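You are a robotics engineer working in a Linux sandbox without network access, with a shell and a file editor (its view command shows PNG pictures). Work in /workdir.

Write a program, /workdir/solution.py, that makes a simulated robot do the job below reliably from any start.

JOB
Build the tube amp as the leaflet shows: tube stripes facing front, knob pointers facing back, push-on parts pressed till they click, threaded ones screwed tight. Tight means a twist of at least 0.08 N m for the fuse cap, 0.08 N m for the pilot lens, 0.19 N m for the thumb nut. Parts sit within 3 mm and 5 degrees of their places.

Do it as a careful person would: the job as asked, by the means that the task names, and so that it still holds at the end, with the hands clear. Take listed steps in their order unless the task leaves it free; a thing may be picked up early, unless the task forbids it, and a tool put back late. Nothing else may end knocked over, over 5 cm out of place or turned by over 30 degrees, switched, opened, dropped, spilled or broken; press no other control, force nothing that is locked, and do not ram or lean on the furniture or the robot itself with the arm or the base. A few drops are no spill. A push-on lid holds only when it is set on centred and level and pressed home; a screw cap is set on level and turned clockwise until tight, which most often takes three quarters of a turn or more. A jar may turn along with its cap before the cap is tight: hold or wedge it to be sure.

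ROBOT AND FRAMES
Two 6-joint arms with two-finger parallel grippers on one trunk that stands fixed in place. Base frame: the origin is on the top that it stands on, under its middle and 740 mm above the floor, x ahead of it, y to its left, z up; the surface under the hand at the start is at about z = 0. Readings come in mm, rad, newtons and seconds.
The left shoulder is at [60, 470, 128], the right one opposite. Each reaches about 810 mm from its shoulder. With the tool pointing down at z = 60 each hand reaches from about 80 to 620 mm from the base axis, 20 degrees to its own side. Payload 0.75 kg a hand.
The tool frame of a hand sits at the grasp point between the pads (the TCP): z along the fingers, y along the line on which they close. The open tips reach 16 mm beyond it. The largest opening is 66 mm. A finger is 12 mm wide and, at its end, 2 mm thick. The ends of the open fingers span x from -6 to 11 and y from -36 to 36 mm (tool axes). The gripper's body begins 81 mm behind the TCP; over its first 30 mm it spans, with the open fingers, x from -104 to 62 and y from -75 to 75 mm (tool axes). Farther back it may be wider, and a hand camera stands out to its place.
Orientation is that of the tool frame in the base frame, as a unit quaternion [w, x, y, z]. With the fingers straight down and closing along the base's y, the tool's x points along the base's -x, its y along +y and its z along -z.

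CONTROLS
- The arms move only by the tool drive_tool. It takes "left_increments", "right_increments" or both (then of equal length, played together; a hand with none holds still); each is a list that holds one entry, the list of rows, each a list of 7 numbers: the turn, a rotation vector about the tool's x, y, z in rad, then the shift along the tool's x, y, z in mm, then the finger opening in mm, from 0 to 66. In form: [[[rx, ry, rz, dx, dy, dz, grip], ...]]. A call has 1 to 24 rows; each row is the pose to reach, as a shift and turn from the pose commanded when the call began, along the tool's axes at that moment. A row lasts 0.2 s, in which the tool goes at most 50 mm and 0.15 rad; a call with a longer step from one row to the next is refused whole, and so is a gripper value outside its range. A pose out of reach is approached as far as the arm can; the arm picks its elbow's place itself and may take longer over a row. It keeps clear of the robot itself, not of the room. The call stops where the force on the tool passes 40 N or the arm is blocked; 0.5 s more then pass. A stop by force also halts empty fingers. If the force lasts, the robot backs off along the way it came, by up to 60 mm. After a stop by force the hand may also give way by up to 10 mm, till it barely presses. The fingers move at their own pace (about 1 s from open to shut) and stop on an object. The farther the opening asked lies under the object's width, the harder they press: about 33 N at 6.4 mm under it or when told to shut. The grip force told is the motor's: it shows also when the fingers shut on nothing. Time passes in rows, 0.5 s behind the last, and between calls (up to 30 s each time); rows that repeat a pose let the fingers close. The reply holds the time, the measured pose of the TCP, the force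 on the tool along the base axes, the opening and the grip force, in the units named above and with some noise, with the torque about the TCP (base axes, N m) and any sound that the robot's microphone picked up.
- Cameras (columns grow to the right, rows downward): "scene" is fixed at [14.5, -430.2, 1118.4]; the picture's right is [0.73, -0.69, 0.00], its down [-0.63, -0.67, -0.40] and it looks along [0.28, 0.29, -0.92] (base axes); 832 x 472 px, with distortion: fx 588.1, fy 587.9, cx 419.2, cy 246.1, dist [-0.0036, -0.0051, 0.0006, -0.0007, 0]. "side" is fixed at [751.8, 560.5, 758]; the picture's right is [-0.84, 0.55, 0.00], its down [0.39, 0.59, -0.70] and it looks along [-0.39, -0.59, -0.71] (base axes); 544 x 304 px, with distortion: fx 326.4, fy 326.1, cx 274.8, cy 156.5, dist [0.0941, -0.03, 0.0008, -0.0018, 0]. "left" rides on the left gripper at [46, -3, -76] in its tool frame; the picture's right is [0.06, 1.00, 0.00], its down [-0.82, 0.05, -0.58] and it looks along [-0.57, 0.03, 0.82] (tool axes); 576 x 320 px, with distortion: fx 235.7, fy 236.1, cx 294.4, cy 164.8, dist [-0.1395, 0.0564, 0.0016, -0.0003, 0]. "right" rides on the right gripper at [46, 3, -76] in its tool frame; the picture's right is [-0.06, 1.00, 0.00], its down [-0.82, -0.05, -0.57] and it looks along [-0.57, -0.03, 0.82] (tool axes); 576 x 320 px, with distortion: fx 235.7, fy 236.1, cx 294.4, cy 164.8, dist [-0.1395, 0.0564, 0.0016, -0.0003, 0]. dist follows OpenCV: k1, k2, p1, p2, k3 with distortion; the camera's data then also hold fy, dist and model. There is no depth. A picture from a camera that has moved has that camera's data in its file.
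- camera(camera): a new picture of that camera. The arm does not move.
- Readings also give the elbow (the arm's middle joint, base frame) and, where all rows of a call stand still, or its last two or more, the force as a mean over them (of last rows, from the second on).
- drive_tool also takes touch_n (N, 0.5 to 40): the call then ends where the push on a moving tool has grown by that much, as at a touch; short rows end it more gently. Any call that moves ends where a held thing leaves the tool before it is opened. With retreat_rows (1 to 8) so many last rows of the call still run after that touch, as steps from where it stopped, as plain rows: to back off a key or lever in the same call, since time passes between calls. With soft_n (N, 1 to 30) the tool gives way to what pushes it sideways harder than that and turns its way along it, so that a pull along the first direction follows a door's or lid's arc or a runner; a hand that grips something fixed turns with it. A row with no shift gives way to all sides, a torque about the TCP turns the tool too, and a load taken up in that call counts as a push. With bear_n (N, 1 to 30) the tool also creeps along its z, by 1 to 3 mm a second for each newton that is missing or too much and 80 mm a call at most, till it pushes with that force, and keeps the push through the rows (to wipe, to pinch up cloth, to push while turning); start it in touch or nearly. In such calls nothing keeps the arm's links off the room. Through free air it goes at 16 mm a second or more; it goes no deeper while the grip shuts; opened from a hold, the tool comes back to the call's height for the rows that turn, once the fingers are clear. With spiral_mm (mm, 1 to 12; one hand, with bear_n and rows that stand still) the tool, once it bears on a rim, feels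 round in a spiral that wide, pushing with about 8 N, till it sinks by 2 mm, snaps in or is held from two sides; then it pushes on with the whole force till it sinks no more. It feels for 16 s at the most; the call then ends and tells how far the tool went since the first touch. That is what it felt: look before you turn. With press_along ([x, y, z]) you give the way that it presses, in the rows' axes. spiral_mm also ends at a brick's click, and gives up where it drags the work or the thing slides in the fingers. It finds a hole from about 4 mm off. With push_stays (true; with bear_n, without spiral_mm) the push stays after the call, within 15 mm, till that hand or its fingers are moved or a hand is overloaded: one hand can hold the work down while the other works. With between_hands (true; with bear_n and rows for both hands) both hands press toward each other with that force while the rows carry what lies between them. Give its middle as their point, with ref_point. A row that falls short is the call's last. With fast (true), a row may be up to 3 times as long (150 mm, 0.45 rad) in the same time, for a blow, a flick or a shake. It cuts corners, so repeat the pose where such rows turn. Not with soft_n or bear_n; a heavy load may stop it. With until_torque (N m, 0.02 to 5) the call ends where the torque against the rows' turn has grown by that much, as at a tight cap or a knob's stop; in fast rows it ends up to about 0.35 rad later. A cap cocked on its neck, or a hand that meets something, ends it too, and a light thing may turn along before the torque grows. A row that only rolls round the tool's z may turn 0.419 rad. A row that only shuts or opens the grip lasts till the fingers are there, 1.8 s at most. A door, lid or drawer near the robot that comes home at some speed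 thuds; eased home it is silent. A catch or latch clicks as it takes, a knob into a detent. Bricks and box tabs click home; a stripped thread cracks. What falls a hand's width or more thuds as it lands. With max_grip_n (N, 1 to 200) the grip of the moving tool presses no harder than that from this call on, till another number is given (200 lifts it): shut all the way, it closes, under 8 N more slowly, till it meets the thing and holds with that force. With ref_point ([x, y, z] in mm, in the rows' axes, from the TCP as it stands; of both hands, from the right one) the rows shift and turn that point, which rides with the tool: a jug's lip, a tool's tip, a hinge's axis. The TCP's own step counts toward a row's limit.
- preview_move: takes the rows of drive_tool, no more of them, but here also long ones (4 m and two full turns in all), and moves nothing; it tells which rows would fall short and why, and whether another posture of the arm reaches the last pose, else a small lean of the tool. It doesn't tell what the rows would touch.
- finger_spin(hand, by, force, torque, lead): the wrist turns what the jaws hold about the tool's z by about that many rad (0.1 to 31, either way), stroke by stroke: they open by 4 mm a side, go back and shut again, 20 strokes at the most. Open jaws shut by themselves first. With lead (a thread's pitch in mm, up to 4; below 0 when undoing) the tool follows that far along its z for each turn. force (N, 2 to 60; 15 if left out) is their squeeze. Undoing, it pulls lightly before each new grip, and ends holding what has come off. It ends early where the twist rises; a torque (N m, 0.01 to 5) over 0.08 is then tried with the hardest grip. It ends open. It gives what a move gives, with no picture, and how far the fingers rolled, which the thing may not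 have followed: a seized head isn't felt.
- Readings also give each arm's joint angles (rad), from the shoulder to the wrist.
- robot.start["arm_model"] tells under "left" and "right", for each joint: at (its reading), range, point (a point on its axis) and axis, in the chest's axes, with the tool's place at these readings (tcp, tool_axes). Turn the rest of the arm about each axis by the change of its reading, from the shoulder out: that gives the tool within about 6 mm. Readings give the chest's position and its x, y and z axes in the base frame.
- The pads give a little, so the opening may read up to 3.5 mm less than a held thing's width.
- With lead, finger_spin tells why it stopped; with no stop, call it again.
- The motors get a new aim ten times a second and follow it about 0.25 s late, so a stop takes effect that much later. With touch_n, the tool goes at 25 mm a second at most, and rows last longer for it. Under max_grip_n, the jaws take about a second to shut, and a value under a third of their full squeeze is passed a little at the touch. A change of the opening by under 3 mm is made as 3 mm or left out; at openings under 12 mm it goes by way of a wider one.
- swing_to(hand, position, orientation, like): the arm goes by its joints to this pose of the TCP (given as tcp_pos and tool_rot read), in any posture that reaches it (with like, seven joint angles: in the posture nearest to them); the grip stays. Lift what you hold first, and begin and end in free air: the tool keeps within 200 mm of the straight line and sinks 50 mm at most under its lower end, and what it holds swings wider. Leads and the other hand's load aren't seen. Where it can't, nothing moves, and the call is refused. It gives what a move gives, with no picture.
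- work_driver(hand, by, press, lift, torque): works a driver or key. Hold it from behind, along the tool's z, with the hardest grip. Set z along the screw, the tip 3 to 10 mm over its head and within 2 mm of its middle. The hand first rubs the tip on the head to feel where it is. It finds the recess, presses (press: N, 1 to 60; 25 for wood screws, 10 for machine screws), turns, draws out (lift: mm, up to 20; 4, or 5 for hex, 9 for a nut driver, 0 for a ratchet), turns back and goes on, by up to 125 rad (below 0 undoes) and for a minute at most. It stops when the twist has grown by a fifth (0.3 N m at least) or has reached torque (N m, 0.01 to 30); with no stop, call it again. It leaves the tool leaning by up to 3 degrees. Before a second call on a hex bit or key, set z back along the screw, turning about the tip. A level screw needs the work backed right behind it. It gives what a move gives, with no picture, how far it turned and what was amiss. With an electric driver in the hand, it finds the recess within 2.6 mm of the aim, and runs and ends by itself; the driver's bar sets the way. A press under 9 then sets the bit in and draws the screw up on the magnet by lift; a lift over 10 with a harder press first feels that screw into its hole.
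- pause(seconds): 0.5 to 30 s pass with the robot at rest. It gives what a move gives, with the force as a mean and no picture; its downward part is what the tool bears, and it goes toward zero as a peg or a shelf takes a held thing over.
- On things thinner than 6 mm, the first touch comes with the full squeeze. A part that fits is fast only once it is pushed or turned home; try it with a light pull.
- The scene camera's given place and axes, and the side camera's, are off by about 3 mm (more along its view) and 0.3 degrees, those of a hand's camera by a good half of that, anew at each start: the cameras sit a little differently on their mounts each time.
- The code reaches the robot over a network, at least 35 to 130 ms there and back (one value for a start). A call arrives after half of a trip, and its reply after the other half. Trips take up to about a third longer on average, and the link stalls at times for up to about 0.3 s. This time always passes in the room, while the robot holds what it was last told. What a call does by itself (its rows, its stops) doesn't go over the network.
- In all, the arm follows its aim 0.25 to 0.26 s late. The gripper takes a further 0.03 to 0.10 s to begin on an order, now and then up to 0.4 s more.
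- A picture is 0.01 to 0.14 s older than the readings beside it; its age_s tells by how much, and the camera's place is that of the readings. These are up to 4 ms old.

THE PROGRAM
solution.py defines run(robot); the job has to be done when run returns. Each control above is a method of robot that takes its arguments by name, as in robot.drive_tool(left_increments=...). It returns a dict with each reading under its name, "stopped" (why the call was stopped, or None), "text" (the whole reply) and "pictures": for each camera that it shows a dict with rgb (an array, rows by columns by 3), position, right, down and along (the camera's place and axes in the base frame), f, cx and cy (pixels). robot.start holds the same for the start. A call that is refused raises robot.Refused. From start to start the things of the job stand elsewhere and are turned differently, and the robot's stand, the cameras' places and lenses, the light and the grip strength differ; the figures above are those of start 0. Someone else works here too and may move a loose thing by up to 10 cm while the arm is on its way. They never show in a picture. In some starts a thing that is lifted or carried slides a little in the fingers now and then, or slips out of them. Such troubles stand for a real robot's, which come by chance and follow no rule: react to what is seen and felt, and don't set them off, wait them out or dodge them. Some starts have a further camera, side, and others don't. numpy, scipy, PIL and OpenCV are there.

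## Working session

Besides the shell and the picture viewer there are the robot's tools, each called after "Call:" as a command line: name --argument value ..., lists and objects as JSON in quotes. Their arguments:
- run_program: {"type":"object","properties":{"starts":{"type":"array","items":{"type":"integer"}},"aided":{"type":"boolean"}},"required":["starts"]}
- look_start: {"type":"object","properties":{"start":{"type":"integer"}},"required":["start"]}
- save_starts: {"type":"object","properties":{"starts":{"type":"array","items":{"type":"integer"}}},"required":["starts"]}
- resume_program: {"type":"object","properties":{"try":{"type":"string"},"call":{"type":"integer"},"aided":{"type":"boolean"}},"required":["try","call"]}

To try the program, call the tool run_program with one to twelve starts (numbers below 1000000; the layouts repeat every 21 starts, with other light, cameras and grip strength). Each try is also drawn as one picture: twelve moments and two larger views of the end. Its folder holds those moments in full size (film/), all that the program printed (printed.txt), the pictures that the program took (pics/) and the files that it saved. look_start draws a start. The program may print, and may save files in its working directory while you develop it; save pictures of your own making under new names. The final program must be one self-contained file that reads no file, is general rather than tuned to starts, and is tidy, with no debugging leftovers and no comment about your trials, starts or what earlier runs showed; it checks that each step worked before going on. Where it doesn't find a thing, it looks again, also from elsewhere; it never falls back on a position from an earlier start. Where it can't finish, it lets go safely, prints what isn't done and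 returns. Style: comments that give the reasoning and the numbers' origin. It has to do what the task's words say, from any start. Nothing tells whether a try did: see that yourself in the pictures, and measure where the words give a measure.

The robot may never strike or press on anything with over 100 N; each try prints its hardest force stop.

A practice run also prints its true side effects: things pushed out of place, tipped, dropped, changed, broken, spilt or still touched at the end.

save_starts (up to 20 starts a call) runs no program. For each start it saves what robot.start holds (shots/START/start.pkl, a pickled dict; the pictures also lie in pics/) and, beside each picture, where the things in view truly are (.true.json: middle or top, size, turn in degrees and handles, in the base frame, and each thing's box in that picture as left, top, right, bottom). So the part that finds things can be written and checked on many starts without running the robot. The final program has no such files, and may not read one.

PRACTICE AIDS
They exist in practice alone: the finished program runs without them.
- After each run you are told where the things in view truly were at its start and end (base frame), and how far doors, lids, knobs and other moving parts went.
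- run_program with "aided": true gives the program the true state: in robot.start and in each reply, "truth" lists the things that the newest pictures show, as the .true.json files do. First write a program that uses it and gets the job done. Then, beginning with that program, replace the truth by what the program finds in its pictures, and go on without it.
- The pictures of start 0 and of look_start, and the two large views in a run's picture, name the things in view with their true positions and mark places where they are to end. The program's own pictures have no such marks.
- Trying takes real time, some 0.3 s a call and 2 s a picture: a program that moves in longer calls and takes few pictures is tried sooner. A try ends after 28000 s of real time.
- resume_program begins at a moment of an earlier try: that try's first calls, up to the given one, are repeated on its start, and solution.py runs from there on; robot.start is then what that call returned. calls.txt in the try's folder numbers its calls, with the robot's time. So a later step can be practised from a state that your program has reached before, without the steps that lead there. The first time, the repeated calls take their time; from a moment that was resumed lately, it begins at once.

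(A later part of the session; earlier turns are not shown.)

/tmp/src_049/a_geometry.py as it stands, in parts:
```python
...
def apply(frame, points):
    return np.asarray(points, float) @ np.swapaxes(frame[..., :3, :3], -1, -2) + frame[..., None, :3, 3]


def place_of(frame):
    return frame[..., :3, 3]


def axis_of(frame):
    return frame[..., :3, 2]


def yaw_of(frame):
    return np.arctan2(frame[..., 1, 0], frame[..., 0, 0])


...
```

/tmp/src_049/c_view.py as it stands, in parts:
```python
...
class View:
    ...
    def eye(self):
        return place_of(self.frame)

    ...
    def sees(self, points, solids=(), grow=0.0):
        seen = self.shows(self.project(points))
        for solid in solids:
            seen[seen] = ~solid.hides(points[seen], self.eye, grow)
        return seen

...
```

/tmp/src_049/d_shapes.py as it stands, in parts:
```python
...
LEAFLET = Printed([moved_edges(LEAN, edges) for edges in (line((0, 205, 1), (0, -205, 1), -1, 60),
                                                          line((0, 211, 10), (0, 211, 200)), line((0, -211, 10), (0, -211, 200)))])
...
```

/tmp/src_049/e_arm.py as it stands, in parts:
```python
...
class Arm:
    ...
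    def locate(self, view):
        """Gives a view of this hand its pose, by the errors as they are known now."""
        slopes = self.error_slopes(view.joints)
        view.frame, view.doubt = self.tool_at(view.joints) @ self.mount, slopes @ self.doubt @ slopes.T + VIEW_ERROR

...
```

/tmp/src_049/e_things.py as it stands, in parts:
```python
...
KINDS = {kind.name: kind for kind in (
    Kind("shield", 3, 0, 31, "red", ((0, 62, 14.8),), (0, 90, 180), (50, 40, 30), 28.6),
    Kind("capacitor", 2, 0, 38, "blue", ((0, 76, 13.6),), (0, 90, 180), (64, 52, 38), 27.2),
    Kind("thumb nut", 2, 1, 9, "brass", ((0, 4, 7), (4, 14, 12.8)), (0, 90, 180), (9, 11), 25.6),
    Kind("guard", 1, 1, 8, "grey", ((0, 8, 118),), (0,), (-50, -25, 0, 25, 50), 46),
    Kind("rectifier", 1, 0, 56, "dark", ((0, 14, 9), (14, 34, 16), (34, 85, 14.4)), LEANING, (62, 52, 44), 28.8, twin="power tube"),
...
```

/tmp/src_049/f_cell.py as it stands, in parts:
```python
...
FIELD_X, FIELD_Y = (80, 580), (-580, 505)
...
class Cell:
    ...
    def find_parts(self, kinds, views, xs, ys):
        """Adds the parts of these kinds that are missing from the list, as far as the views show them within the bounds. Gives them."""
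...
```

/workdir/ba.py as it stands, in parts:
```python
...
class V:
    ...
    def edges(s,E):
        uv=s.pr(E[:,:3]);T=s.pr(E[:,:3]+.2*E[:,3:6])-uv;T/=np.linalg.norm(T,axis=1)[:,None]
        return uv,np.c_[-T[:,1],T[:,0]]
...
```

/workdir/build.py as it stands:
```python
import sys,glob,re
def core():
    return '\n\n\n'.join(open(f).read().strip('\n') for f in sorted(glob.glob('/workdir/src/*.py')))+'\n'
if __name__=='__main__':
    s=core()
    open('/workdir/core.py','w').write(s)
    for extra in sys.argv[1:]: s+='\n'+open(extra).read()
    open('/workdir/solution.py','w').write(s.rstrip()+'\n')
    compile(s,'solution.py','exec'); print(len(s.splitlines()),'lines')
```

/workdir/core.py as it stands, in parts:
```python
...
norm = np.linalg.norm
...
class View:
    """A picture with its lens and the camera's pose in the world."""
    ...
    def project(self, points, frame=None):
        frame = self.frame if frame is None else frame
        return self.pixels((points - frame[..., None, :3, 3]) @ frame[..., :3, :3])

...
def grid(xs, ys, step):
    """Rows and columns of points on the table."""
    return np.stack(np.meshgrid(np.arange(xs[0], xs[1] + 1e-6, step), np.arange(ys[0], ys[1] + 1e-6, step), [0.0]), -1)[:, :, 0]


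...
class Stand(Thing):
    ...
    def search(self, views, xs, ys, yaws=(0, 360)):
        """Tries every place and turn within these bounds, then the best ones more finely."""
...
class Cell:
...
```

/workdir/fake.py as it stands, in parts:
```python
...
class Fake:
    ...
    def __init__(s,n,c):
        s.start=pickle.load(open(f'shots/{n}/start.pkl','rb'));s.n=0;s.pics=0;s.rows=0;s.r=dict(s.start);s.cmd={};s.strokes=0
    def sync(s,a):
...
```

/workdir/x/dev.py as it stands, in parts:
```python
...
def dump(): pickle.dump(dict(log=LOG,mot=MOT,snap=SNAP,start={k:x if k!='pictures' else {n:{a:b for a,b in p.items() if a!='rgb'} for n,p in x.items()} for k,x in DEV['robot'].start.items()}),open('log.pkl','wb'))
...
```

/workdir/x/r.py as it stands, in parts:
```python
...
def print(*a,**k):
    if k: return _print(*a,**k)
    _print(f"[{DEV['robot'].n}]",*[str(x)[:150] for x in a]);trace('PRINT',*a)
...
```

View /workdir/runs/049_start239/film.png

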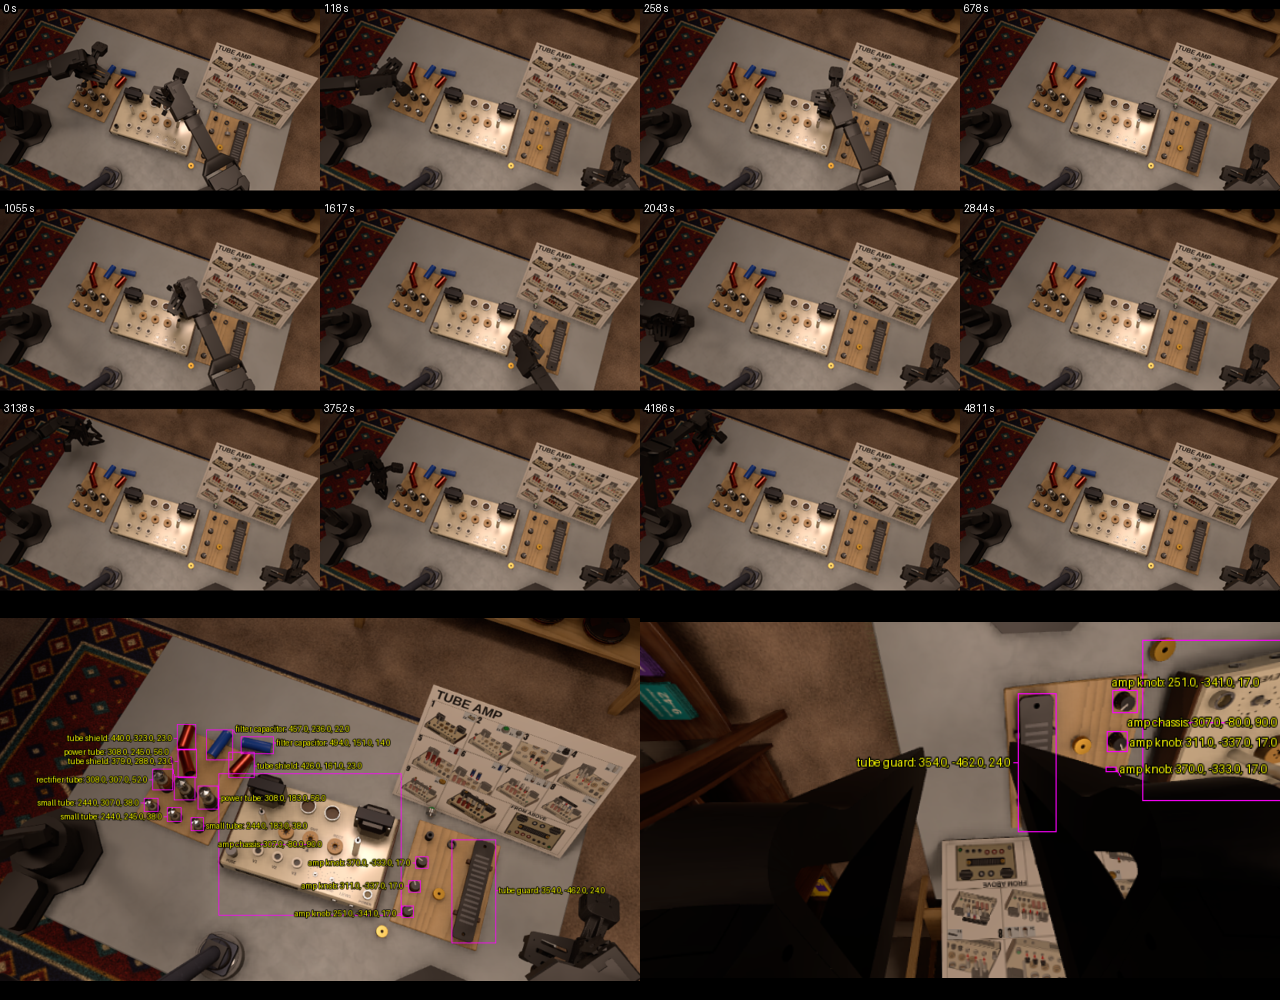

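```bash
cd /workdir && cat src/f_cell.py
```

```text
# ------------------------------------------------------------------------------------------------
# The work cell: what stands where, and ways through it
# ------------------------------------------------------------------------------------------------

TABLE = box((-150, 900), (-900, 900), (-100, 0))
# The table's top as the scene camera shows it, and the stretch of it on which the arms work well.
TOP_X, TOP_Y = (-70, 700), (-665, 560)
FIELD_X, FIELD_Y = (80, 580), (-580, 505)
HALVES = ((10, np.inf), (-np.inf, -10))  # the left arm's share of y and the right arm's
TALLEST = 110  # no loose part is higher: a tube in its ring reaches 103


def rod(start, end, radius):
    middle = aligned(pose(np.add(start, end) / 2), np.subtract(end, start))
    return Solid(middle, np.array([radius, radius, norm(np.subtract(end, start)) / 2]), True)


class Cell:
    def __init__(self, robot):
        self.robot, self.ear = robot, Ear()
        self.arms = [Arm(robot, side, self.ear) for side in ("left", "right")]
        self.random = np.random.default_rng(1)
        # The trunk is a pole that rises from the origin and leans back by 0.3; each arm stands on a foot under its shoulder.
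        # All are taken as wide as the robot itself keeps its arms off them.
        self.furniture = [TABLE, cylinder(0, 0, (0, 90), 55), rod((0, 0, 0), (-240, 0, 800), 52)]
        self.furniture += [cylinder(*arm.shoulder[:2], zs, radius) for arm in self.arms for zs, radius in (((0, 90), 120), ((0, 130), 92))]
        self.chassis = Stand(CHASSIS, [CHASSIS_BODY, *CHASSIS_FITTINGS])
        self.boards = [Stand(TUBE_BOARD, [BOARD_BODY, *TUBE_BOARD_FITTINGS]), Stand(KNOB_BOARD, [BOARD_BODY, *KNOB_BOARD_FITTINGS])]
        self.leaflet = Stand(LEAFLET, [LEAFLET_BODY])
        self.seats, self.parts = chassis_seats(self.chassis), []
        self.unseen = [box(FIELD_X, FIELD_Y, (0, STUD_TOP)), box((480, 700), (-660, -170), (0, 300))]  # may hold things not yet found
        self.last_seen = {}  # by kind, where a missing part last was
        self.mistakes = []  # kind and place of what looked like a part only from afar

    def things(self, but=()):
        """The solids of all that stands on the table."""
        return [solid for thing in [self.chassis, *self.boards, self.leaflet, *self.parts] if thing not in but for solid in thing.solids()]

    def loose_solids(self, but=()):
        return [solid for part in self.parts if not part.seat and part not in but for solid in part.solids()]

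    def solids(self, arm, but=()):
        """All that this arm must keep clear of."""
        other = self.other(arm)
        joints = [place_of(frame) for frame in joint_frames(other.shoulder, other.joints)]
        links = [rod(joints[1], joints[2], 50), rod(joints[2], joints[4], 50), box((-105, 65), (-78, 78), (-230, TIP)).moved(other.tool)]
        return self.furniture + links + self.things([*but, arm.part])

    def gaps(self, arm, joints, opening, solids, load=None):
        """The least gap between the solids and the arm, its hand and its load (spheres in tool axes)."""
        spheres = hand_spheres(opening) if load is None else np.vstack([hand_spheres(opening), load])
        links, radii = arm_spheres(arm.shoulder, joints)
        return np.minimum(clearance(solids, apply(arm.tool_at(joints), spheres[:, :3]), spheres[:, 3]),
                          clearance(solids, links[..., 4:, :], radii[4:]))

    def route(self, arm, goal):
        """Joint angles, a row apart, on a free way to the goal. Ways grow from both ends, first upward and then
        at random, till two of them can be joined."""
        ends, solids = np.array([arm.joints, goal]), self.solids(arm)
        opening, load = (arm.width, arm.part.load) if arm.part else (max(arm.opening, arm.width), None)
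        outline = BODY_SPHERES[:, :3] if load is None else np.vstack([BODY_SPHERES, load])[:, :3]
        end_gaps = [(group, self.gaps(arm, ends, opening, group, load)) for group in (solids, self.unseen)]

        def leg(start, end):
            """Steps that move no part of the hand by much more than 12 mm."""
            points = apply(arm.tool_at(np.linspace(start, end, 13)), np.vstack([outline, TIP * Z]))
            return np.linspace(start, end, int(norm(np.diff(points, axis=0), axis=-1).max()) + 2)[1:]

        def free(start, end, boldness):
            """The hand strays some 10 mm from a fast path; near the ends it may be as close to things as it is there."""
            path = leg(start, end)
            allowance = 0.2 * (1 - boldness) * norm(place_of(arm.tool_at(path))[:, None] - place_of(arm.tool_at(ends)), axis=-1) - 1.5
            return all(np.all(self.gaps(arm, path, opening, group, load) >= np.minimum((gaps + allowance).min(1), 20 - 10 * boldness))
                       for group, gaps in end_gaps)

        def raised(joints, height):
            """The tool that much higher, or if that is out of reach, the wrist drawn in with its angles kept."""
            out = arm.joints_for(shift(z=height) @ arm.tool_at(joints))
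            if joint_slack(out) > 0 and np.abs(out - joints).max() < 0.8:
                return out
            return np.clip(joints + height / 400 * np.array([0, -1, 0, 0, np.cos(joints[3]), 0]), JOINT_LOW, JOINT_HIGH)

        def stops():
            trees = [[[end]] for end in ends]
            if free(*ends, 0):
                return ends
            for n in range(400):
                tree, others, boldness = trees[n % 2], trees[1 - n % 2], min(n / 150, 1)
                if n < 8:
                    way, stop = tree[-1], raised(tree[-1][-1], 45)
                else:
                    way = tree[self.random.integers(len(tree))]
                    stop = raised(way[-1], self.random.uniform(0, 80)) + self.random.normal(0, self.random.uniform(0.02, 0.4), 6)
                if joint_slack(stop) >= 0 and free(way[-1], stop, boldness):
                    tree.append(way + [stop])
                    for other in sorted(others, key=lambda other: norm(other[-1] - stop))[:4]:
                        if free(stop, other[-1], boldness):
                            return (tree[-1] + other[::-1])[::1 - 2 * (n % 2)]
            raise Trouble(f"no free way for the {arm.side} arm")

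        way = stops()
        path = np.vstack([leg(start, end) for start, end in zip(way, way[1:])])
        # Three steps make a row in the open, one near things.
        row = np.cumsum(1 / np.clip(self.gaps(arm, path, opening, solids, load) // 8, 1, 3) + 1e-6).astype(int)
        return path[np.r_[np.diff(row, prepend=0)[:-1] > 0, True]]

    def travel(self, arm, joints):
        stopped = arm.follow(self.route(arm, joints), rest=1)
        if stopped:
            raise Trouble(f"the {arm.side} arm was stopped on its way: {stopped}")

    def other(self, arm):
        return self.arms[1 - self.arms.index(arm)]

    def park(self, arm):
        """Beside its own foot an arm is out of the other's way and out of the scene camera's view of the table."""
        joints = arm.joints_for(shift(200, np.sign(arm.shoulder[1]) * 560, 300) @ HAND_DOWN)
        if np.abs(joints - arm.joints).max() > 0.15:
            self.travel(arm, joints)

    def viewpoints(self, arm, targets, distances, tilts, count=150):
        """Free postures that aim the hand's camera at one of the targets, from a distance and at an angle from
        straight above within these bounds. Gives their joint angles and camera poses."""
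        n, random = 8000, self.random
        about = turn(Z, random.uniform(0, 2 * np.pi, n))
        cameras = about @ turn(Y, rad(random.uniform(*tilts, n))) @ turn(Z, random.uniform(0, 2 * np.pi, n)) @ HAND_DOWN
        aim = cameras[:, :3, :3] @ unit(np.array([0, -0.25, 1]))  # the fingers cover part of the picture's lower half
        cameras[:, :3, 3] = random.choice(np.reshape(targets, (-1, 3)), n) - aim * random.uniform(*distances, (n, 1))
        joints = arm.joints_for(cameras @ inv(arm.mount))
        keep = np.flatnonzero(joint_slack(joints) > 0.03)[:3 * count]
        if len(keep):
            keep = keep[self.gaps(arm, joints[keep], arm.opening, self.solids(arm) + self.unseen) >= 18][:count]
        return joints[keep], cameras[keep]

    def look_from_best(self, arm, joints, merits):
        """Takes a picture from the posture of the highest merit, less a little for the way there."""
        for i in np.argsort(0.1 * np.abs(joints - arm.joints).max(1) - merits)[:8]:
            try:
                self.travel(arm, joints[i])
                return self.look(arm)
            except Trouble:
                continue
        raise Trouble(f"the {arm.side} arm finds no place to look from")

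    def look(self, arm):
        """A picture by the hand's camera. Where it shows the chassis, that tells the arm's errors and
        how far the chassis has slid: a Kalman update of both."""
        view, chassis = arm.picture(), self.chassis
        if arm.part:
            arm.part.move(arm.tool @ arm.part.hold)

        def seen_through_errors():
            """The twist of the chassis that the picture would show for each error and each slide."""
            lever = carried(place_of(chassis.frame) - place_of(arm.tool @ arm.mount))
            return np.hstack([-lever @ arm.error_slopes(), np.eye(6)]), lever

        slopes, lever = seen_through_errors()
        doubt, unmodelled = block_diag(arm.doubt, chassis.doubt), lever @ VIEW_ERROR @ lever.T
        prior = slopes @ doubt @ slopes.T + unmodelled
        found = fit(view, CHASSIS, chassis.frame, 2 * prior, self.things()[1:])
        # Right fits hit 60 to 90 percent of the marks, wrong ones under 40.
        view.tracked = found is not None and found.hits >= 40 and found.share >= 0.5
        if view.tracked:
            seen, noise = found.alone(chassis.frame, 2 * prior)
            noise += unmodelled + spread((0.25, 0.25, 0.05), 0.15)  # a model error, as for all things
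            seen, errors, frame, change = inv(view.frame) @ nudged(chassis.frame, seen), arm.errors, chassis.frame, np.zeros(24)
            for _ in range(2):
                slopes, _ = seen_through_errors()
                gain = doubt @ slopes.T @ inv(slopes @ doubt @ slopes.T + noise)
                change = gain @ (twist_between(chassis.frame, arm.tool @ arm.mount @ seen) + slopes @ change)
                arm.errors, chassis.frame = errors + change[:18], nudged(frame, change[18:])
            doubt = (np.eye(24) - gain @ slopes) @ doubt
            arm.doubt, chassis.doubt = doubt[:18, :18], doubt[18:, 18:]
            arm.locate(view)
            for part in self.parts:
                if part is arm.part:
                    part.move(arm.tool @ part.hold)
                elif part.seat:
                    part.move(chassis.frame @ inv(frame) @ part.frame)
        return view

    def slid(self):
        """Allows for the chassis having slid a little under a push."""
        self.chassis.doubt = self.chassis.doubt + spread((0, 0, 0.15), (0.4, 0.4, 0))

    def calibrate(self, arm):
        """Looks at the chassis from the postures that tell most about the arm's errors. Gives the views."""
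        targets = apply(self.chassis.frame, grid((-120, 120), (-70, 40), 10).reshape(-1, 3) + PLATE * Z)
        joints, _ = self.viewpoints(arm, targets, (170, 300), (0, 50))
        views = []
        while sum(view.tracked for view in views) < 7:  # after seven the next view is foreseen within 0.5 mm
            if len(views) > 14:
                raise Trouble(f"the {arm.side} camera does not make out the chassis")
            news = [np.linalg.slogdet(np.eye(6) + inv(4 * VIEW_ERROR) @ slopes @ arm.doubt @ slopes.T)[1]
                    for slopes in map(arm.error_slopes, joints)]
            views.append(self.look_from_best(arm, joints, 0.4 * np.array(news)))
            joints = joints[np.abs(joints - arm.joints).max(1) > 0.15]
        return views

    def survey(self, arm, xs, ys, earlier=()):
        """Takes pictures till the table within these bounds has been seen three times from near, as far as the arm can."""
        def sighted(camera):
            """Marks the points that lie in the picture's upper part or between the fingers."""
            x, y, z = np.moveaxis((points - camera[..., None, :3, 3]) @ camera[..., :3, :3], -1, 0)
            steep = camera[..., None, 2, 3] > 0.62 * np.sqrt(x * x + y * y + z * z)
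            return steep & (z < 380) & (y > -0.62 * z) & (np.abs(x) < 1.1 * z) & ((y < -0.12 * z) | (y < 0.6 * z) & (np.abs(x) < 0.25 * z))

        points = self.places(xs, ys)[::5, ::5].reshape(-1, 3)
        points = points[clearance(self.obstacles(self.parts), points[:, None] + 10 * Z, 0) > 0]
        joints, cameras = self.viewpoints(arm, points, (210, 310), (0, 35), 300)
        sights, views = sighted(cameras), []
        wanted = np.maximum(3 * sights.any(0) - sum(sighted(view.frame) for view in earlier), 0)
        while len(views) < 15 and len(joints) and (wanted > 0).mean() > 0.04 and (sights * wanted).any():
            merits = (sights * wanted ** 2).sum(1)
            views.append(self.look_from_best(arm, joints, 3 * merits / merits.max()))
            wanted = np.maximum(wanted - sighted(views[-1].frame), 0)
            fresh = norm(place_of(cameras) - views[-1].eye, axis=1) > 70
            joints, cameras, sights = joints[fresh], cameras[fresh], sights[fresh]
        return views

    def scene_views(self):
        for arm in self.arms:
            self.park(arm)
        return [View(self.ear.listen(self.robot.camera(camera="scene"))["pictures"]["scene"])]

    def get_to_know(self):
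        """Finds chassis and boards in the scene camera's picture, learns the arms' errors and finds the parts."""
        scene = self.scene_views()
        self.chassis.search(scene, (180, 480), (-200, 120))
        self.chassis.doubt = np.zeros((6, 6))  # it defines the world till it is touched
        self.boards[0].search(scene, (240, 440), (140, 360))
        self.boards[1].search(scene, (240, 440), (-480, -280))
        self.unseen[0] = box(FIELD_X, FIELD_Y, (0, TALLEST))
        views = []
        for arm, half in zip(self.arms, HALVES):
            fresh = self.calibrate(arm) + self.survey(arm, FIELD_X, np.clip(FIELD_Y, *half))
            self.park(arm)
            for view in fresh:
                arm.locate(view)
            views += fresh
        self.leaflet.search([view for view in views if view.eye[1] < -150], (460, 580), (-480, -340), (-16, 17))
        self.find_parts(KINDS.values(), views, FIELD_X, FIELD_Y)
        self.unseen = []
        lens = KINDS["pilot lens"]  # if it hides its dome, the fuse cap may have been taken for it
        if not all(self.inspect(part) for part in list(self.parts) if part.kind is lens):
            self.look_for(lens)

    def follow_stands(self):
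        """Finds out by the scene camera whether someone has moved the chassis or a board, with all that is on it."""
        scene = self.scene_views()
        for stand in (self.chassis, *self.boards):
            (x, y, _), yaw, moved = place_of(stand.frame), np.degrees(yaw_of(stand.frame)), Stand(stand.shape, stand.body)
            stayed = moved.search(scene, (x - 4, x + 4), (y - 4, y + 4), (yaw, yaw + 1))
            if moved.search(scene, (x - 112, x + 112), (y - 112, y + 112), (yaw - 40, yaw + 41)) > 1.3 * stayed:
                for part in self.parts:
                    if stand.covers(part.core):
                        part.move(moved.frame @ inv(stand.frame) @ part.frame)
                stand.frame, stand.doubt = moved.frame, moved.doubt

    def missing(self, kind):
        return kind.count - sum(part.kind is kind for part in self.parts)

    def look_for(self, kind):
        """Surveys ever more of the table till no part of this kind is missing: first round the place where one was last seen."""
        areas, views, place = [(FIELD_X, FIELD_Y), (TOP_X, TOP_Y)], [], self.last_seen.get(kind)
        if place is not None:  # it may have been moved by 100 mm, or have rolled
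            areas.insert(0, (np.clip(place[0] + [-130, 130], *TOP_X), np.clip(place[1] + [-130, 130], *TOP_Y)))
        for xs, ys in areas:
            if not self.missing(kind):
                break
            known = self.unseen
            self.unseen = known + [box(xs, ys, (0, TALLEST))]
            try:
                for arm, half in zip(self.arms, HALVES):
                    if np.ptp(np.clip(ys, *half)) > 10:
                        self.park(self.other(arm))
                        views += self.survey(arm, xs, np.clip(ys, *half), views)
            finally:
                self.unseen = known
            for _ in range(3):
                for part in self.find_parts([kind], views, xs, ys) if views and self.missing(kind) else ():
                    self.inspect(part)
        for part in list(self.parts):  # it may be listed as something else
            if self.missing(kind) and not part.sure and part in self.parts:
                self.inspect(part)
        if not self.missing(kind):
            self.last_seen.pop(kind, None)

    def floors(self, points):
        """The places under these points on which something may rest."""
        places = points * [1.0, 1, 0]
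        for stand in (*self.boards, self.chassis):
            places[stand.covers(places), 2] = 2 * stand.body[0].half[2]
        return places

    def places(self, xs, ys):
        return self.floors(grid(xs, ys, 4))

    def rings(self, kind):
        """The seats in which the boards hold parts of this kind."""
        tubes, knobs = self.boards
        rings = {"small tube": (tubes, SMALL_RINGS, 10.5, 6), "power tube": (tubes, BIG_RINGS, 10, 14), "rectifier": (tubes, BIG_RINGS, 10, 14),
                 "fuse cap": (knobs, [FUSE_RING], 8.7, 21), "pilot lens": (knobs, [LENS_RING], 9, 7), "guard": (knobs, [(0, -60)], 20, 0)}
        board, places, height, depth = rings.get(kind.name, (None, [], 0, 0))
        return [Seat(kind, board, shift(*at, height), (depth,) * (depth > 0), 2) for at in places]

    def sockets(self, kind):
        """All seats in which a loose part of this kind may stand."""
        return self.rings(kind) + [seat for seat in self.seats if seat.kind is kind and not seat.fast]

    def obstacles(self, but=()):
        """The solids in which no part can be: all but the tops that it may rest on."""
        fittings = [solid for board in self.boards for solid in board.solids()[1:]]
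        return self.furniture[1:] + fittings + self.things([*but, *self.boards])

    def find_parts(self, kinds, views, xs, ys):
        """Adds the parts of these kinds that are missing from the list, as far as the views show them within the bounds. Gives them."""
        for stand in (*self.boards, self.leaflet):
            for view in views:
                if norm(view.eye - place_of(stand.frame)) < 450:
                    stand.refine(view, self.things([stand]))
        places, known = self.places(xs, ys), len(self.parts)
        weights = view_weights(views, places + 15 * Z, self.things())

        def plausibility(kind, frame):
            """Parts are laid out on their board, and what has proved a mistake is tried again only for want of anything better."""
            core = apply(frame, [kind.core * Z])[0]
            astray = self.boards[kind.board].solids()[0].distance(core) > 130
            return 0.75 ** astray * 0.6 ** sum(kind is mistaken and norm(place - core) < 15 for mistaken, place in self.mistakes)

        for kind in filter(self.missing, kinds):
            homes = [seat for seat in self.sockets(kind) if seat.part or seat not in self.seats]
            found = seek(kind, views, places, weights, self.furniture + self.things(), homes, [seat.frame for seat in homes], self.random)
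            for score, frame in sorted(((score * plausibility(kind, frame), frame) for score, frame in found), key=lambda find: -find[0]):
                if self.missing(kind) and score > 0.25 and kind.fits_among(self.loose_solids(), frame, 5):
                    self.parts.append(Part(kind, frame))
        return self.parts[known:]

    def look_closely(self, arm, part, earlier):
        """A picture of the part from near, from another side than the earlier ones and so that its ends and mark show."""
        joints, cameras = self.viewpoints(arm, part.core, (125, 190), (0, 66))
        eyes, others = place_of(cameras), [solid for solid in self.things([part]) if solid.half.min() > 5]

        def shown(points, cameras):
            hidden = [np.any([solid.hides(points, eye, 3) for solid in others], 0) for eye in place_of(cameras)]
            return arm.would_show(cameras, points) & ~np.array(hidden, bool).reshape(len(cameras), len(points))

        def mark_shown(cameras):
            """For each camera and each spin of the part: how squarely the mark would show, from 0 to 1."""
            frames = part.frame @ turn(Z, rad(np.arange(0, 360, 15)))
            middles = apply(frames, [part.kind.shape.mark[:, :3].mean(0)])[:, 0]
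            square = np.clip(3 * part.kind.shape.facing_mark(apply(inv(frames), place_of(cameras))).T - 1.1, 0, 1)
            return square * shown(middles, cameras) * (middles[:, 2] > part.core[2] - 45)

        sights = unit(eyes - part.core)
        apart = np.min([angle_between(sights, view.eye - part.core) for view in earlier] + [np.full(len(eyes), rad(55))], 0)
        slant = np.abs(np.sin(2 * angle_between(sights, axis_of(part.frame))))
        whole = shown(apply(part.frame, np.r_[part.kind.spheres[:, :3], [part.kind.core * Z]]), cameras).mean(1)
        # Only its end faces tell which way round a can lies, and at a grazing angle each of them is a mirror.
        ends = apply(part.frame, np.outer([0, part.kind.height], Z))
        square = np.clip(unit(eyes[:, None] - ends) @ axis_of(part.frame) * [-1, 1] / 0.6, 0, 1) * shown(ends, cameras)
        merits = 2 * apart + slant + 4 * whole + 2 * square.max(1) - norm(eyes - part.core, axis=1) / 150
        if isinstance(part.shape, Marked):
            merits += 5 * mark_shown(cameras)[:, 0]
        elif part.kind.marked:
            searched = mark_shown(np.reshape([view.frame for view in earlier], (-1, 4, 4))).max(0, initial=0)
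            merits += 10 * np.maximum(mark_shown(cameras) - searched, 0).mean(1)
        view = self.look_from_best(arm, joints, merits)
        for board in self.boards:
            if not part.seat and board.solids()[0].distance(part.core) < 80:
                self.follow_board(board, view)
        return view

    def follow_board(self, board, view, view_doubt=None):
        """A board shifts whenever something on it is taken or touched, in all by 10 mm and more."""
        doubt = board.doubt
        board.doubt = doubt + spread((0, 0, 0.5), (1.5, 1.5, 0))
        if board.refine(view, self.things([board]), view_doubt) is None:
            board.doubt = doubt

    def nearest_arm(self, point):
        return min(self.arms, key=lambda arm: norm(point - arm.shoulder))

    def examine(self, part, views):
        """Finds the part's pose in close views. Gives its likeness plus the share of its edges that are hit, by how much
        it beats every quite different pose, and how clearly its mark shows."""
        kind, others = part.kind, self.things([part])
        places = self.places(*(part.core[:2, None] + [-8, 8]))
        # A loose neighbour that seems to be in its way may itself be wrongly placed.
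        solids = [TABLE] + self.things([other for other in self.parts if not kind.fits_among(other.solids(), part.frame, 3)])
        sockets = self.sockets(kind)
        guesses = [part.frame] + [seat.frame for seat in sockets if norm(place_of(seat.frame) + kind.core * Z - part.core) < 25]
        guesses += [kind.flipped(frame) for frame in guesses if kind.round]
        found = seek(kind, views, places, view_weights(views, places + 15 * Z, others), solids, sockets, guesses, self.random)
        score, frame = found[0]
        rival = max([other for other, way in found if axis_of(way) @ axis_of(frame) < 0.5], default=0)
        part.frame, part.doubt = frame, spread(4, 2)
        share, mark = part.match(views, others)
        return score + share, score - rival, mark

    def inspect(self, part):
        """Takes close pictures till the part's pose is beyond doubt. Says whether it is there, and else drops it from the list."""
        arm = self.nearest_arm(part.core)
        self.park(self.other(arm))
        views = [self.look_closely(arm, part, [])]
        while len(views) < (7 if part.kind.marked else 5):
            views.append(self.look_closely(arm, part, views))
            score, lead, mark = self.examine(part, views)
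            clear = lead > 0.08 and mark > CLEAR_MARK + 0.05 or len(views) > 3 and mark > CLEAR_MARK
            if clear and score > part.kind.clutter + 0.15 or len(views) > 2 and score < 0.8:
                break
        if mark < CLEAR_MARK:
            part.shape = part.kind.shape
        if score < part.kind.clutter:
            self.mistakes.append((part.kind, part.core))
        if self.is_twin(part, views, score):
            return False
        if score < part.kind.clutter:
            self.unseen += part.solids() if score > 0.85 else []  # something may be there all the same
            self.lose(part)
            return False
        if self.is_neighbour(part, views, score):
            self.mistakes.append((part.kind, part.core))
            self.lose(part)
            return False
        part.straighten()
        part.sure = part.checked = True
        return True

    def read_mark(self, part):
        """Takes close pictures of a seated part till its mark shows. Gives how far that is turned from its place, or None."""
        arm, views = self.nearest_arm(apply(part.seat.frame, [(0, -150, 100)])[0]), []  # a stripe shows only from the front
        self.park(self.other(arm))
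        while len(views) < 4:
            views.append(self.look_closely(arm, part, views))
            expected, part.frame, part.doubt = part.frame, part.seat.frame, spread(0.7, 0.7)
            if part.match(views, self.things([part]))[1] > CLEAR_MARK and len(views) > 1:
                return yaw_of(inv(part.seat.frame) @ part.frame)
            if not part.oriented:
                part.frame, part.shape = expected, Marked(part.kind.shape)
        return None

    def is_twin(self, part, views, score):
        """Whether the close views show the part's twin rather than itself. If so, it changes names with one of that kind."""
        kind = KINDS.get(part.kind.twin)
        if not kind or part.sure or sum(other.sure for other in self.parts if other.kind is kind) == kind.count:
            return False
        twin, index = part.taken_for(kind), self.parts.index(part)
        self.parts[index] = twin
        twin.sure = self.examine(twin, views)[0] > max(score, kind.clutter)
        if not twin.sure:
            self.parts[index] = part
        elif self.missing(kind) < 0:
            index = next(i for i, other in enumerate(self.parts) if other.kind is kind and not other.sure)
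            self.parts[index] = self.parts[index].taken_for(part.kind)
        return twin.sure

    def is_neighbour(self, part, views, score):
        """Whether another listed part fills its place and fits the close views better."""
        def in_way(other):
            return not other.seat and not part.kind.fits_among(other.solids(), part.frame, 4)

        listed = self.parts
        self.parts = [other for other in listed if other is not part]  # or it would hide the other one
        better = not part.sure and any(in_way(other) and self.examine(other, views)[0] > score and in_way(other) for other in self.parts)
        self.parts = listed
        return better

    def lose(self, part):
        self.parts.remove(part)
        part.seat = None
        if part.sure or part.kind not in self.last_seen:
            self.last_seen[part.kind] = part.core
```

```bash
cd /workdir && ls runs/049_start239/film; python3 - <<'EOF'
import cv2,json,numpy as np,glob
from core import *
d='runs/049_start239/pics/'
def load(f):
    j=json.load(open(f.replace('.png','.json')));j['rgb']=cv2.imread(f)[...,::-1];return j
s=load(d+'004_scene.png');print({k:v for k,v in s.items() if k!='rgb'})
im=cv2.imread(d+'004_scene.png')[200:420,480:700]
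cv2.imwrite('v/a.png',cv2.resize(im,None,fx=4,fy=4,interpolation=cv2.INTER_CUBIC))
v=View(s)
P=grid((300,600),(-450,-100),1).reshape(-1,3)+[0,0,10];uv=v.project(P);i=norm(uv-[560,252],axis=1).argmin();print(P[i])
EOF
```

```text
00_0s.png
01_118s.png
02_258s.png
03_678s.png
04_1055s.png
05_1617s.png
06_2043s.png
07_2844s.png
08_3138s.png
09_3752s.png
10_4186s.png
11_4811s.png
{'position': [15.7, -235.1, 1157.4], 'right': [0.392, -0.92, 0.0], 'down': [-0.8636, -0.368, -0.3447], 'along': [0.3171, 0.1351, -0.9387], 'f': 652.2, 'cx': 419.2, 'cy': 246.1, 'fy': 652.0, 'dist': [-0.0036, -0.0051, 0.0006, -0.0007, 0], 'model': 'radial', 'age_s': 0.113}
[ 496. -317.   10.]
```

View /workdir/v/a.png

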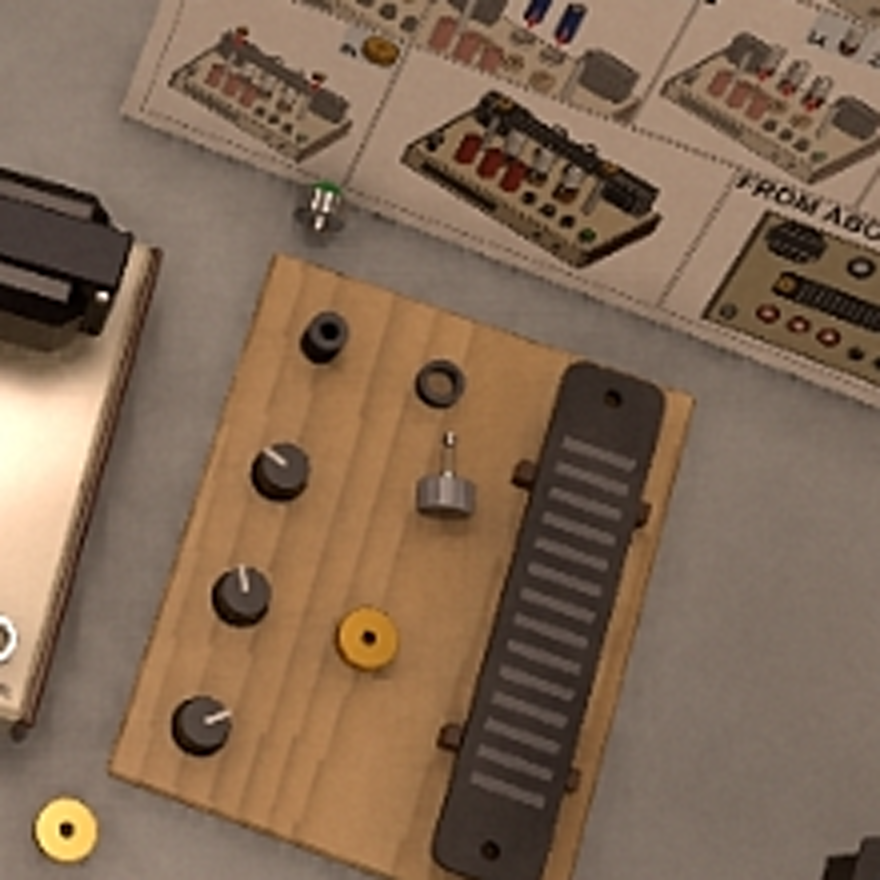

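Call:
save_starts --starts '[239,244,242,243,238]'

```text
shots/239: start.pkl, pics/000_scene.true.json, pics/000_right.true.json, pics/000_left.true.json, pics/000_side.true.json
shots/244: start.pkl, pics/000_scene.true.json, pics/000_right.true.json, pics/000_left.true.json, pics/000_side.true.json
shots/242: start.pkl, pics/000_scene.true.json, pics/000_right.true.json, pics/000_left.true.json, pics/000_side.true.json
shots/243: start.pkl, pics/000_scene.true.json, pics/000_right.true.json, pics/000_left.true.json, pics/000_side.true.json
shots/238: start.pkl, pics/000_scene.true.json, pics/000_right.true.json, pics/000_left.true.json, pics/000_side.true.json
```

View /workdir/runs/049_start244/film.png

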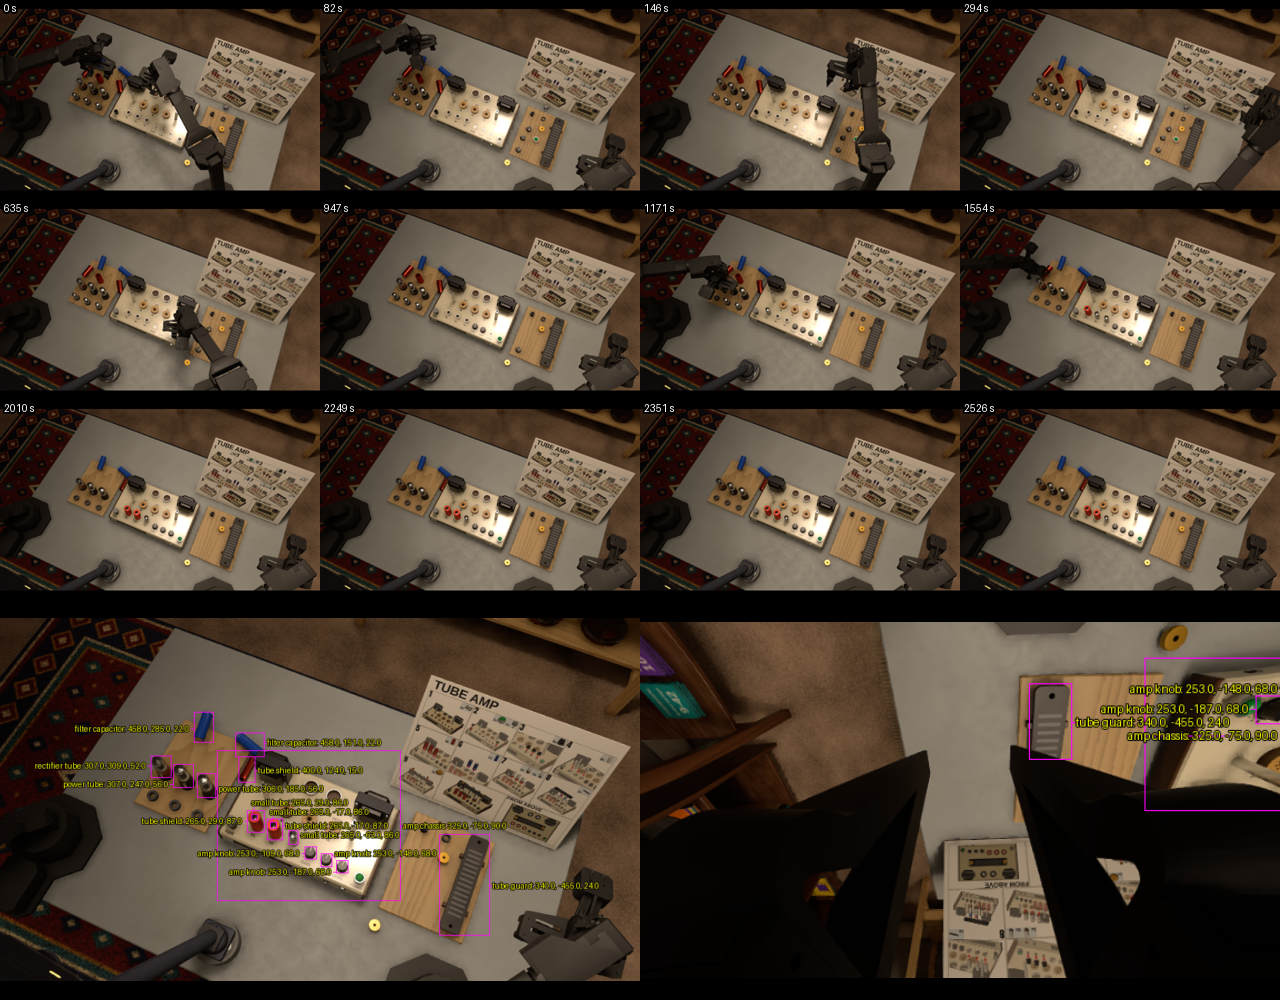

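```bash
cd /workdir && cat > rp.py <<'EOF'
"""replay of a clean run's pictures: cell with calibrated arms, views by call"""
import cv2,json,glob,pickle,sys,numpy as np
from core import *
np.set_printoptions(precision=2,suppress=True,linewidth=200)
def load(f):
    j=json.load(open(f.replace('.png','.json')));j['rgb']=cv2.imread(f)[...,::-1];return j
class R:
    Refused=KeyError
    def __init__(s,n): s.start=pickle.load(open(f'shots/{n}/start.pkl','rb'))
    def camera(s,camera): return dict(text='',pictures={camera:s.next})
def begin(run):
    r=R(int(run.split('start')[1]));c=Cell(r)
    fs=sorted([(int(f.split('/')[-1].split('_')[0]),f.split('_')[-1][:-4],f) for f in glob.glob(f'runs/{run}/pics/*.png')]);fs=[f for f in fs if f[0]]
    scene=[View(load(fs[0][2]))]
    c.chassis.search(scene,(180,480),(-200,120));c.chassis.doubt=np.zeros((6,6))
    c.boards[0].search(scene,(240,440),(140,360));c.boards[1].search(scene,(240,440),(-480,-280))
    return c,fs[1:]
def look(c,f):
    c.robot.next=load(f[2]);v=c.look(c.arms[f[1]=='right']);v.n=f[0];v.side=f[1];v.file=f[2];return v
def times(run): return {int(l.split()[0]):float(l.split()[1]) for l in open(f'runs/{run}/calls.txt')}
EOF
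python3 build.py >/dev/null; cat > t130.py <<'EOF'
from rp import *
run='049_start239';c,fs=begin(run);T=times(run)
print([(n,s[0],round(T[n-1])) for n,s,f in fs[:90]])
EOF
python3 t130.py; python3 - <<'EOF'
import json
for t in json.load(open('/workdir/shots/239/pics/000_scene.true.json')): print(t) if isinstance(t,dict) and t['name'] not in ('small tube','tube shield','power tube','filter capacitor','amp knob') else None
EOF
```

```text
[(8, 'l', 28), (14, 'l', 42), (18, 'l', 54), (23, 'l', 66), (26, 'l', 70), (28, 'l', 74), (31, 'l', 86), (33, 'l', 90), (36, 'l', 94), (41, 'l', 108), (44, 'l', 112), (46, 'l', 118), (52, 'l', 129), (54, 'l', 132), (57, 'l', 139), (61, 'l', 150), (63, 'l', 158), (67, 'l', 169), (69, 'l', 174), (72, 'l', 180), (76, 'l', 193), (82, 'r', 210), (87, 'r', 223), (92, 'r', 231), (97, 'r', 241), (99, 'r', 245), (103, 'r', 253), (108, 'r', 269), (111, 'r', 276), (113, 'r', 278), (117, 'r', 290), (120, 'r', 296), (122, 'r', 298), (125, 'r', 312), (127, 'r', 317), (133, 'r', 330), (136, 'r', 369), (140, 'r', 376), (143, 'r', 389), (147, 'r', 398), (150, 'r', 408), (157, 'r', 422), (159, 'r', 425), (166, 'r', 439), (169, 'r', 443), (171, 'r', 445), (174, 'r', 449), (177, 'r', 457), (179, 'r', 462), (181, 'r', 468), (186, 'r', 473), (197, 'r', 491), (199, 'r', 493), (212, 'r', 524), (215, 'r', 526), (218, 'r', 544), (225, 'r', 562), (227, 'r', 563), (250, 'l', 628), (264, 'l', 656), (278, 'l', 690), (293, 'l', 728), (303, 'l', 752), (307, 'r', 766), (310, 'r', 773), (312, 'r', 774), (314, 's', 779), (317, 'r', 790), (319, 'r', 821), (321, 'r', 827), (323, 'r', 830), (325, 'r', 834), (327, 'r', 838), (329, 'r', 844), (332, 'r', 851), (335, 'r', 857), (337, 'r', 859), (339, 'r', 861), (341, 'r', 864), (343, 'r', 866), (346, 'r', 878), (349, 'r', 886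), (352, 'r', 893), (355, 'r', 911), (357, 'r', 920), (359, 'r', 922), (361, 'r', 926), (370, 'r', 943), (372, 'r', 945), (375, 'r', 955)]
```

```bash
cd /workdir && cat > t130.py <<'EOF'
from rp import *
run='049_start239';c,fs=begin(run)
views=[look(c,f) for f in fs if f[0]<=133]
for v in views: c.arms[v.side=='right'].locate(v)
print([v.n for v in views if v.tracked])
print('leaflet',c.leaflet.search([v for v in views if v.eye[1]<-150],(460,580),(-480,-340),(-16,17)),place_of(c.leaflet.frame),np.degrees(yaw_of(c.leaflet.frame)))
ps=c.find_parts(KINDS.values(),views,FIELD_X,FIELD_Y)
print('leaflet',place_of(c.leaflet.frame),np.degrees(yaw_of(c.leaflet.frame)))
for p in ps: print(p.kind.name,p.core,axis_of(p.frame))
for v in views: v.known_slopes={}
pickle.dump((c,views),open('/tmp/c239.pkl','wb'))
ims=[]
for v in views:
    if v.sees(np.array([[496,-317,10.]]))[0] and norm(v.eye-[496,-317,10])<400:
        im=cv2.imread(v.file);uv=v.project(np.array([[496,-317,10.]]))[0]
        for e in v.project(apply(c.leaflet.frame,LEAFLET.edges[:,:3])): cv2.circle(im,tuple(int(x) for x in e),1,(0,255,255),-1)
        cv2.circle(im,tuple(int(x) for x in uv),25,(255,0,255),1);cv2.putText(im,str(v.n),(5,20),0,.6,(0,255,0),2);ims.append(im)
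print(len(ims));ims=(ims+[0*ims[0]]*6)[:6]
cv2.imwrite('v/a.png',np.vstack([np.hstack(ims[i:i+2]) for i in (0,2,4)]))
EOF
time python3 t130.py
```

```text
[8, 14, 18, 23, 26, 28, 31, 41, 46, 54, 63, 67, 82, 87, 92, 97, 99, 103, 108, 111, 113, 120, 122, 127, 133]
leaflet 0.496447425084167 [ 510. -422.    0.] 0.0
leaflet [ 509.47 -423.18    0.02] 0.3234070278269008
shield [422.66 159.    23.16] [-0.97  0.25 -0.01]
shield [434.96 322.68  22.74] [-0.98 -0.18 -0.  ]
shield [373.53 285.39  23.28] [ 0.75  0.66 -0.05]
capacitor [490.77 148.89  13.53] [ 0.17 -0.98 -0.08]
capacitor [451.9  234.89  21.36] [-0.99  0.12 -0.01]
thumb nut [ 185.99 -307.25    9.41] [0.03 0.17 0.99]
thumb nut [ 313.08 -397.87   16.99] [-0.06  0.19  0.98]
guard [ 351.24 -466.81   29.12] [-0.   -0.02  1.  ]
rectifier [302.54 304.05  65.64] [ 0.02 -0.02  1.  ]
power tube [303.86 181.23  70.15] [0.01 0.   1.  ]
power tube [303.77 243.26  67.8 ] [ 0.01 -0.03  1.  ]
small tube [240.44 180.58  56.27] [ 0.03 -0.02  1.  ]
small tube [238.84 242.62  56.22] [-0.03 -0.02  1.  ]
small tube [239.96 305.01  56.55] [0.06 0.02 1.  ]
knob [ 370.21 -337.93   20.56] [0.01 0.12 0.99]
knob [ 311.02 -341.27   19.65] [0.08 0.07 0.99]
knob [ 251.34 -344.51   20.39] [0.1  0.03 0.99]
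pilot lens [ 436.46 -390.28   12.57] [ 0.26  0.02 -0.97]
fuse cap [ 387.68 -410.07   18.15] [-0.97 -0.22  0.06]
4
real	1m5.118s
user	1m1.070s
sys	0m2.351s
```

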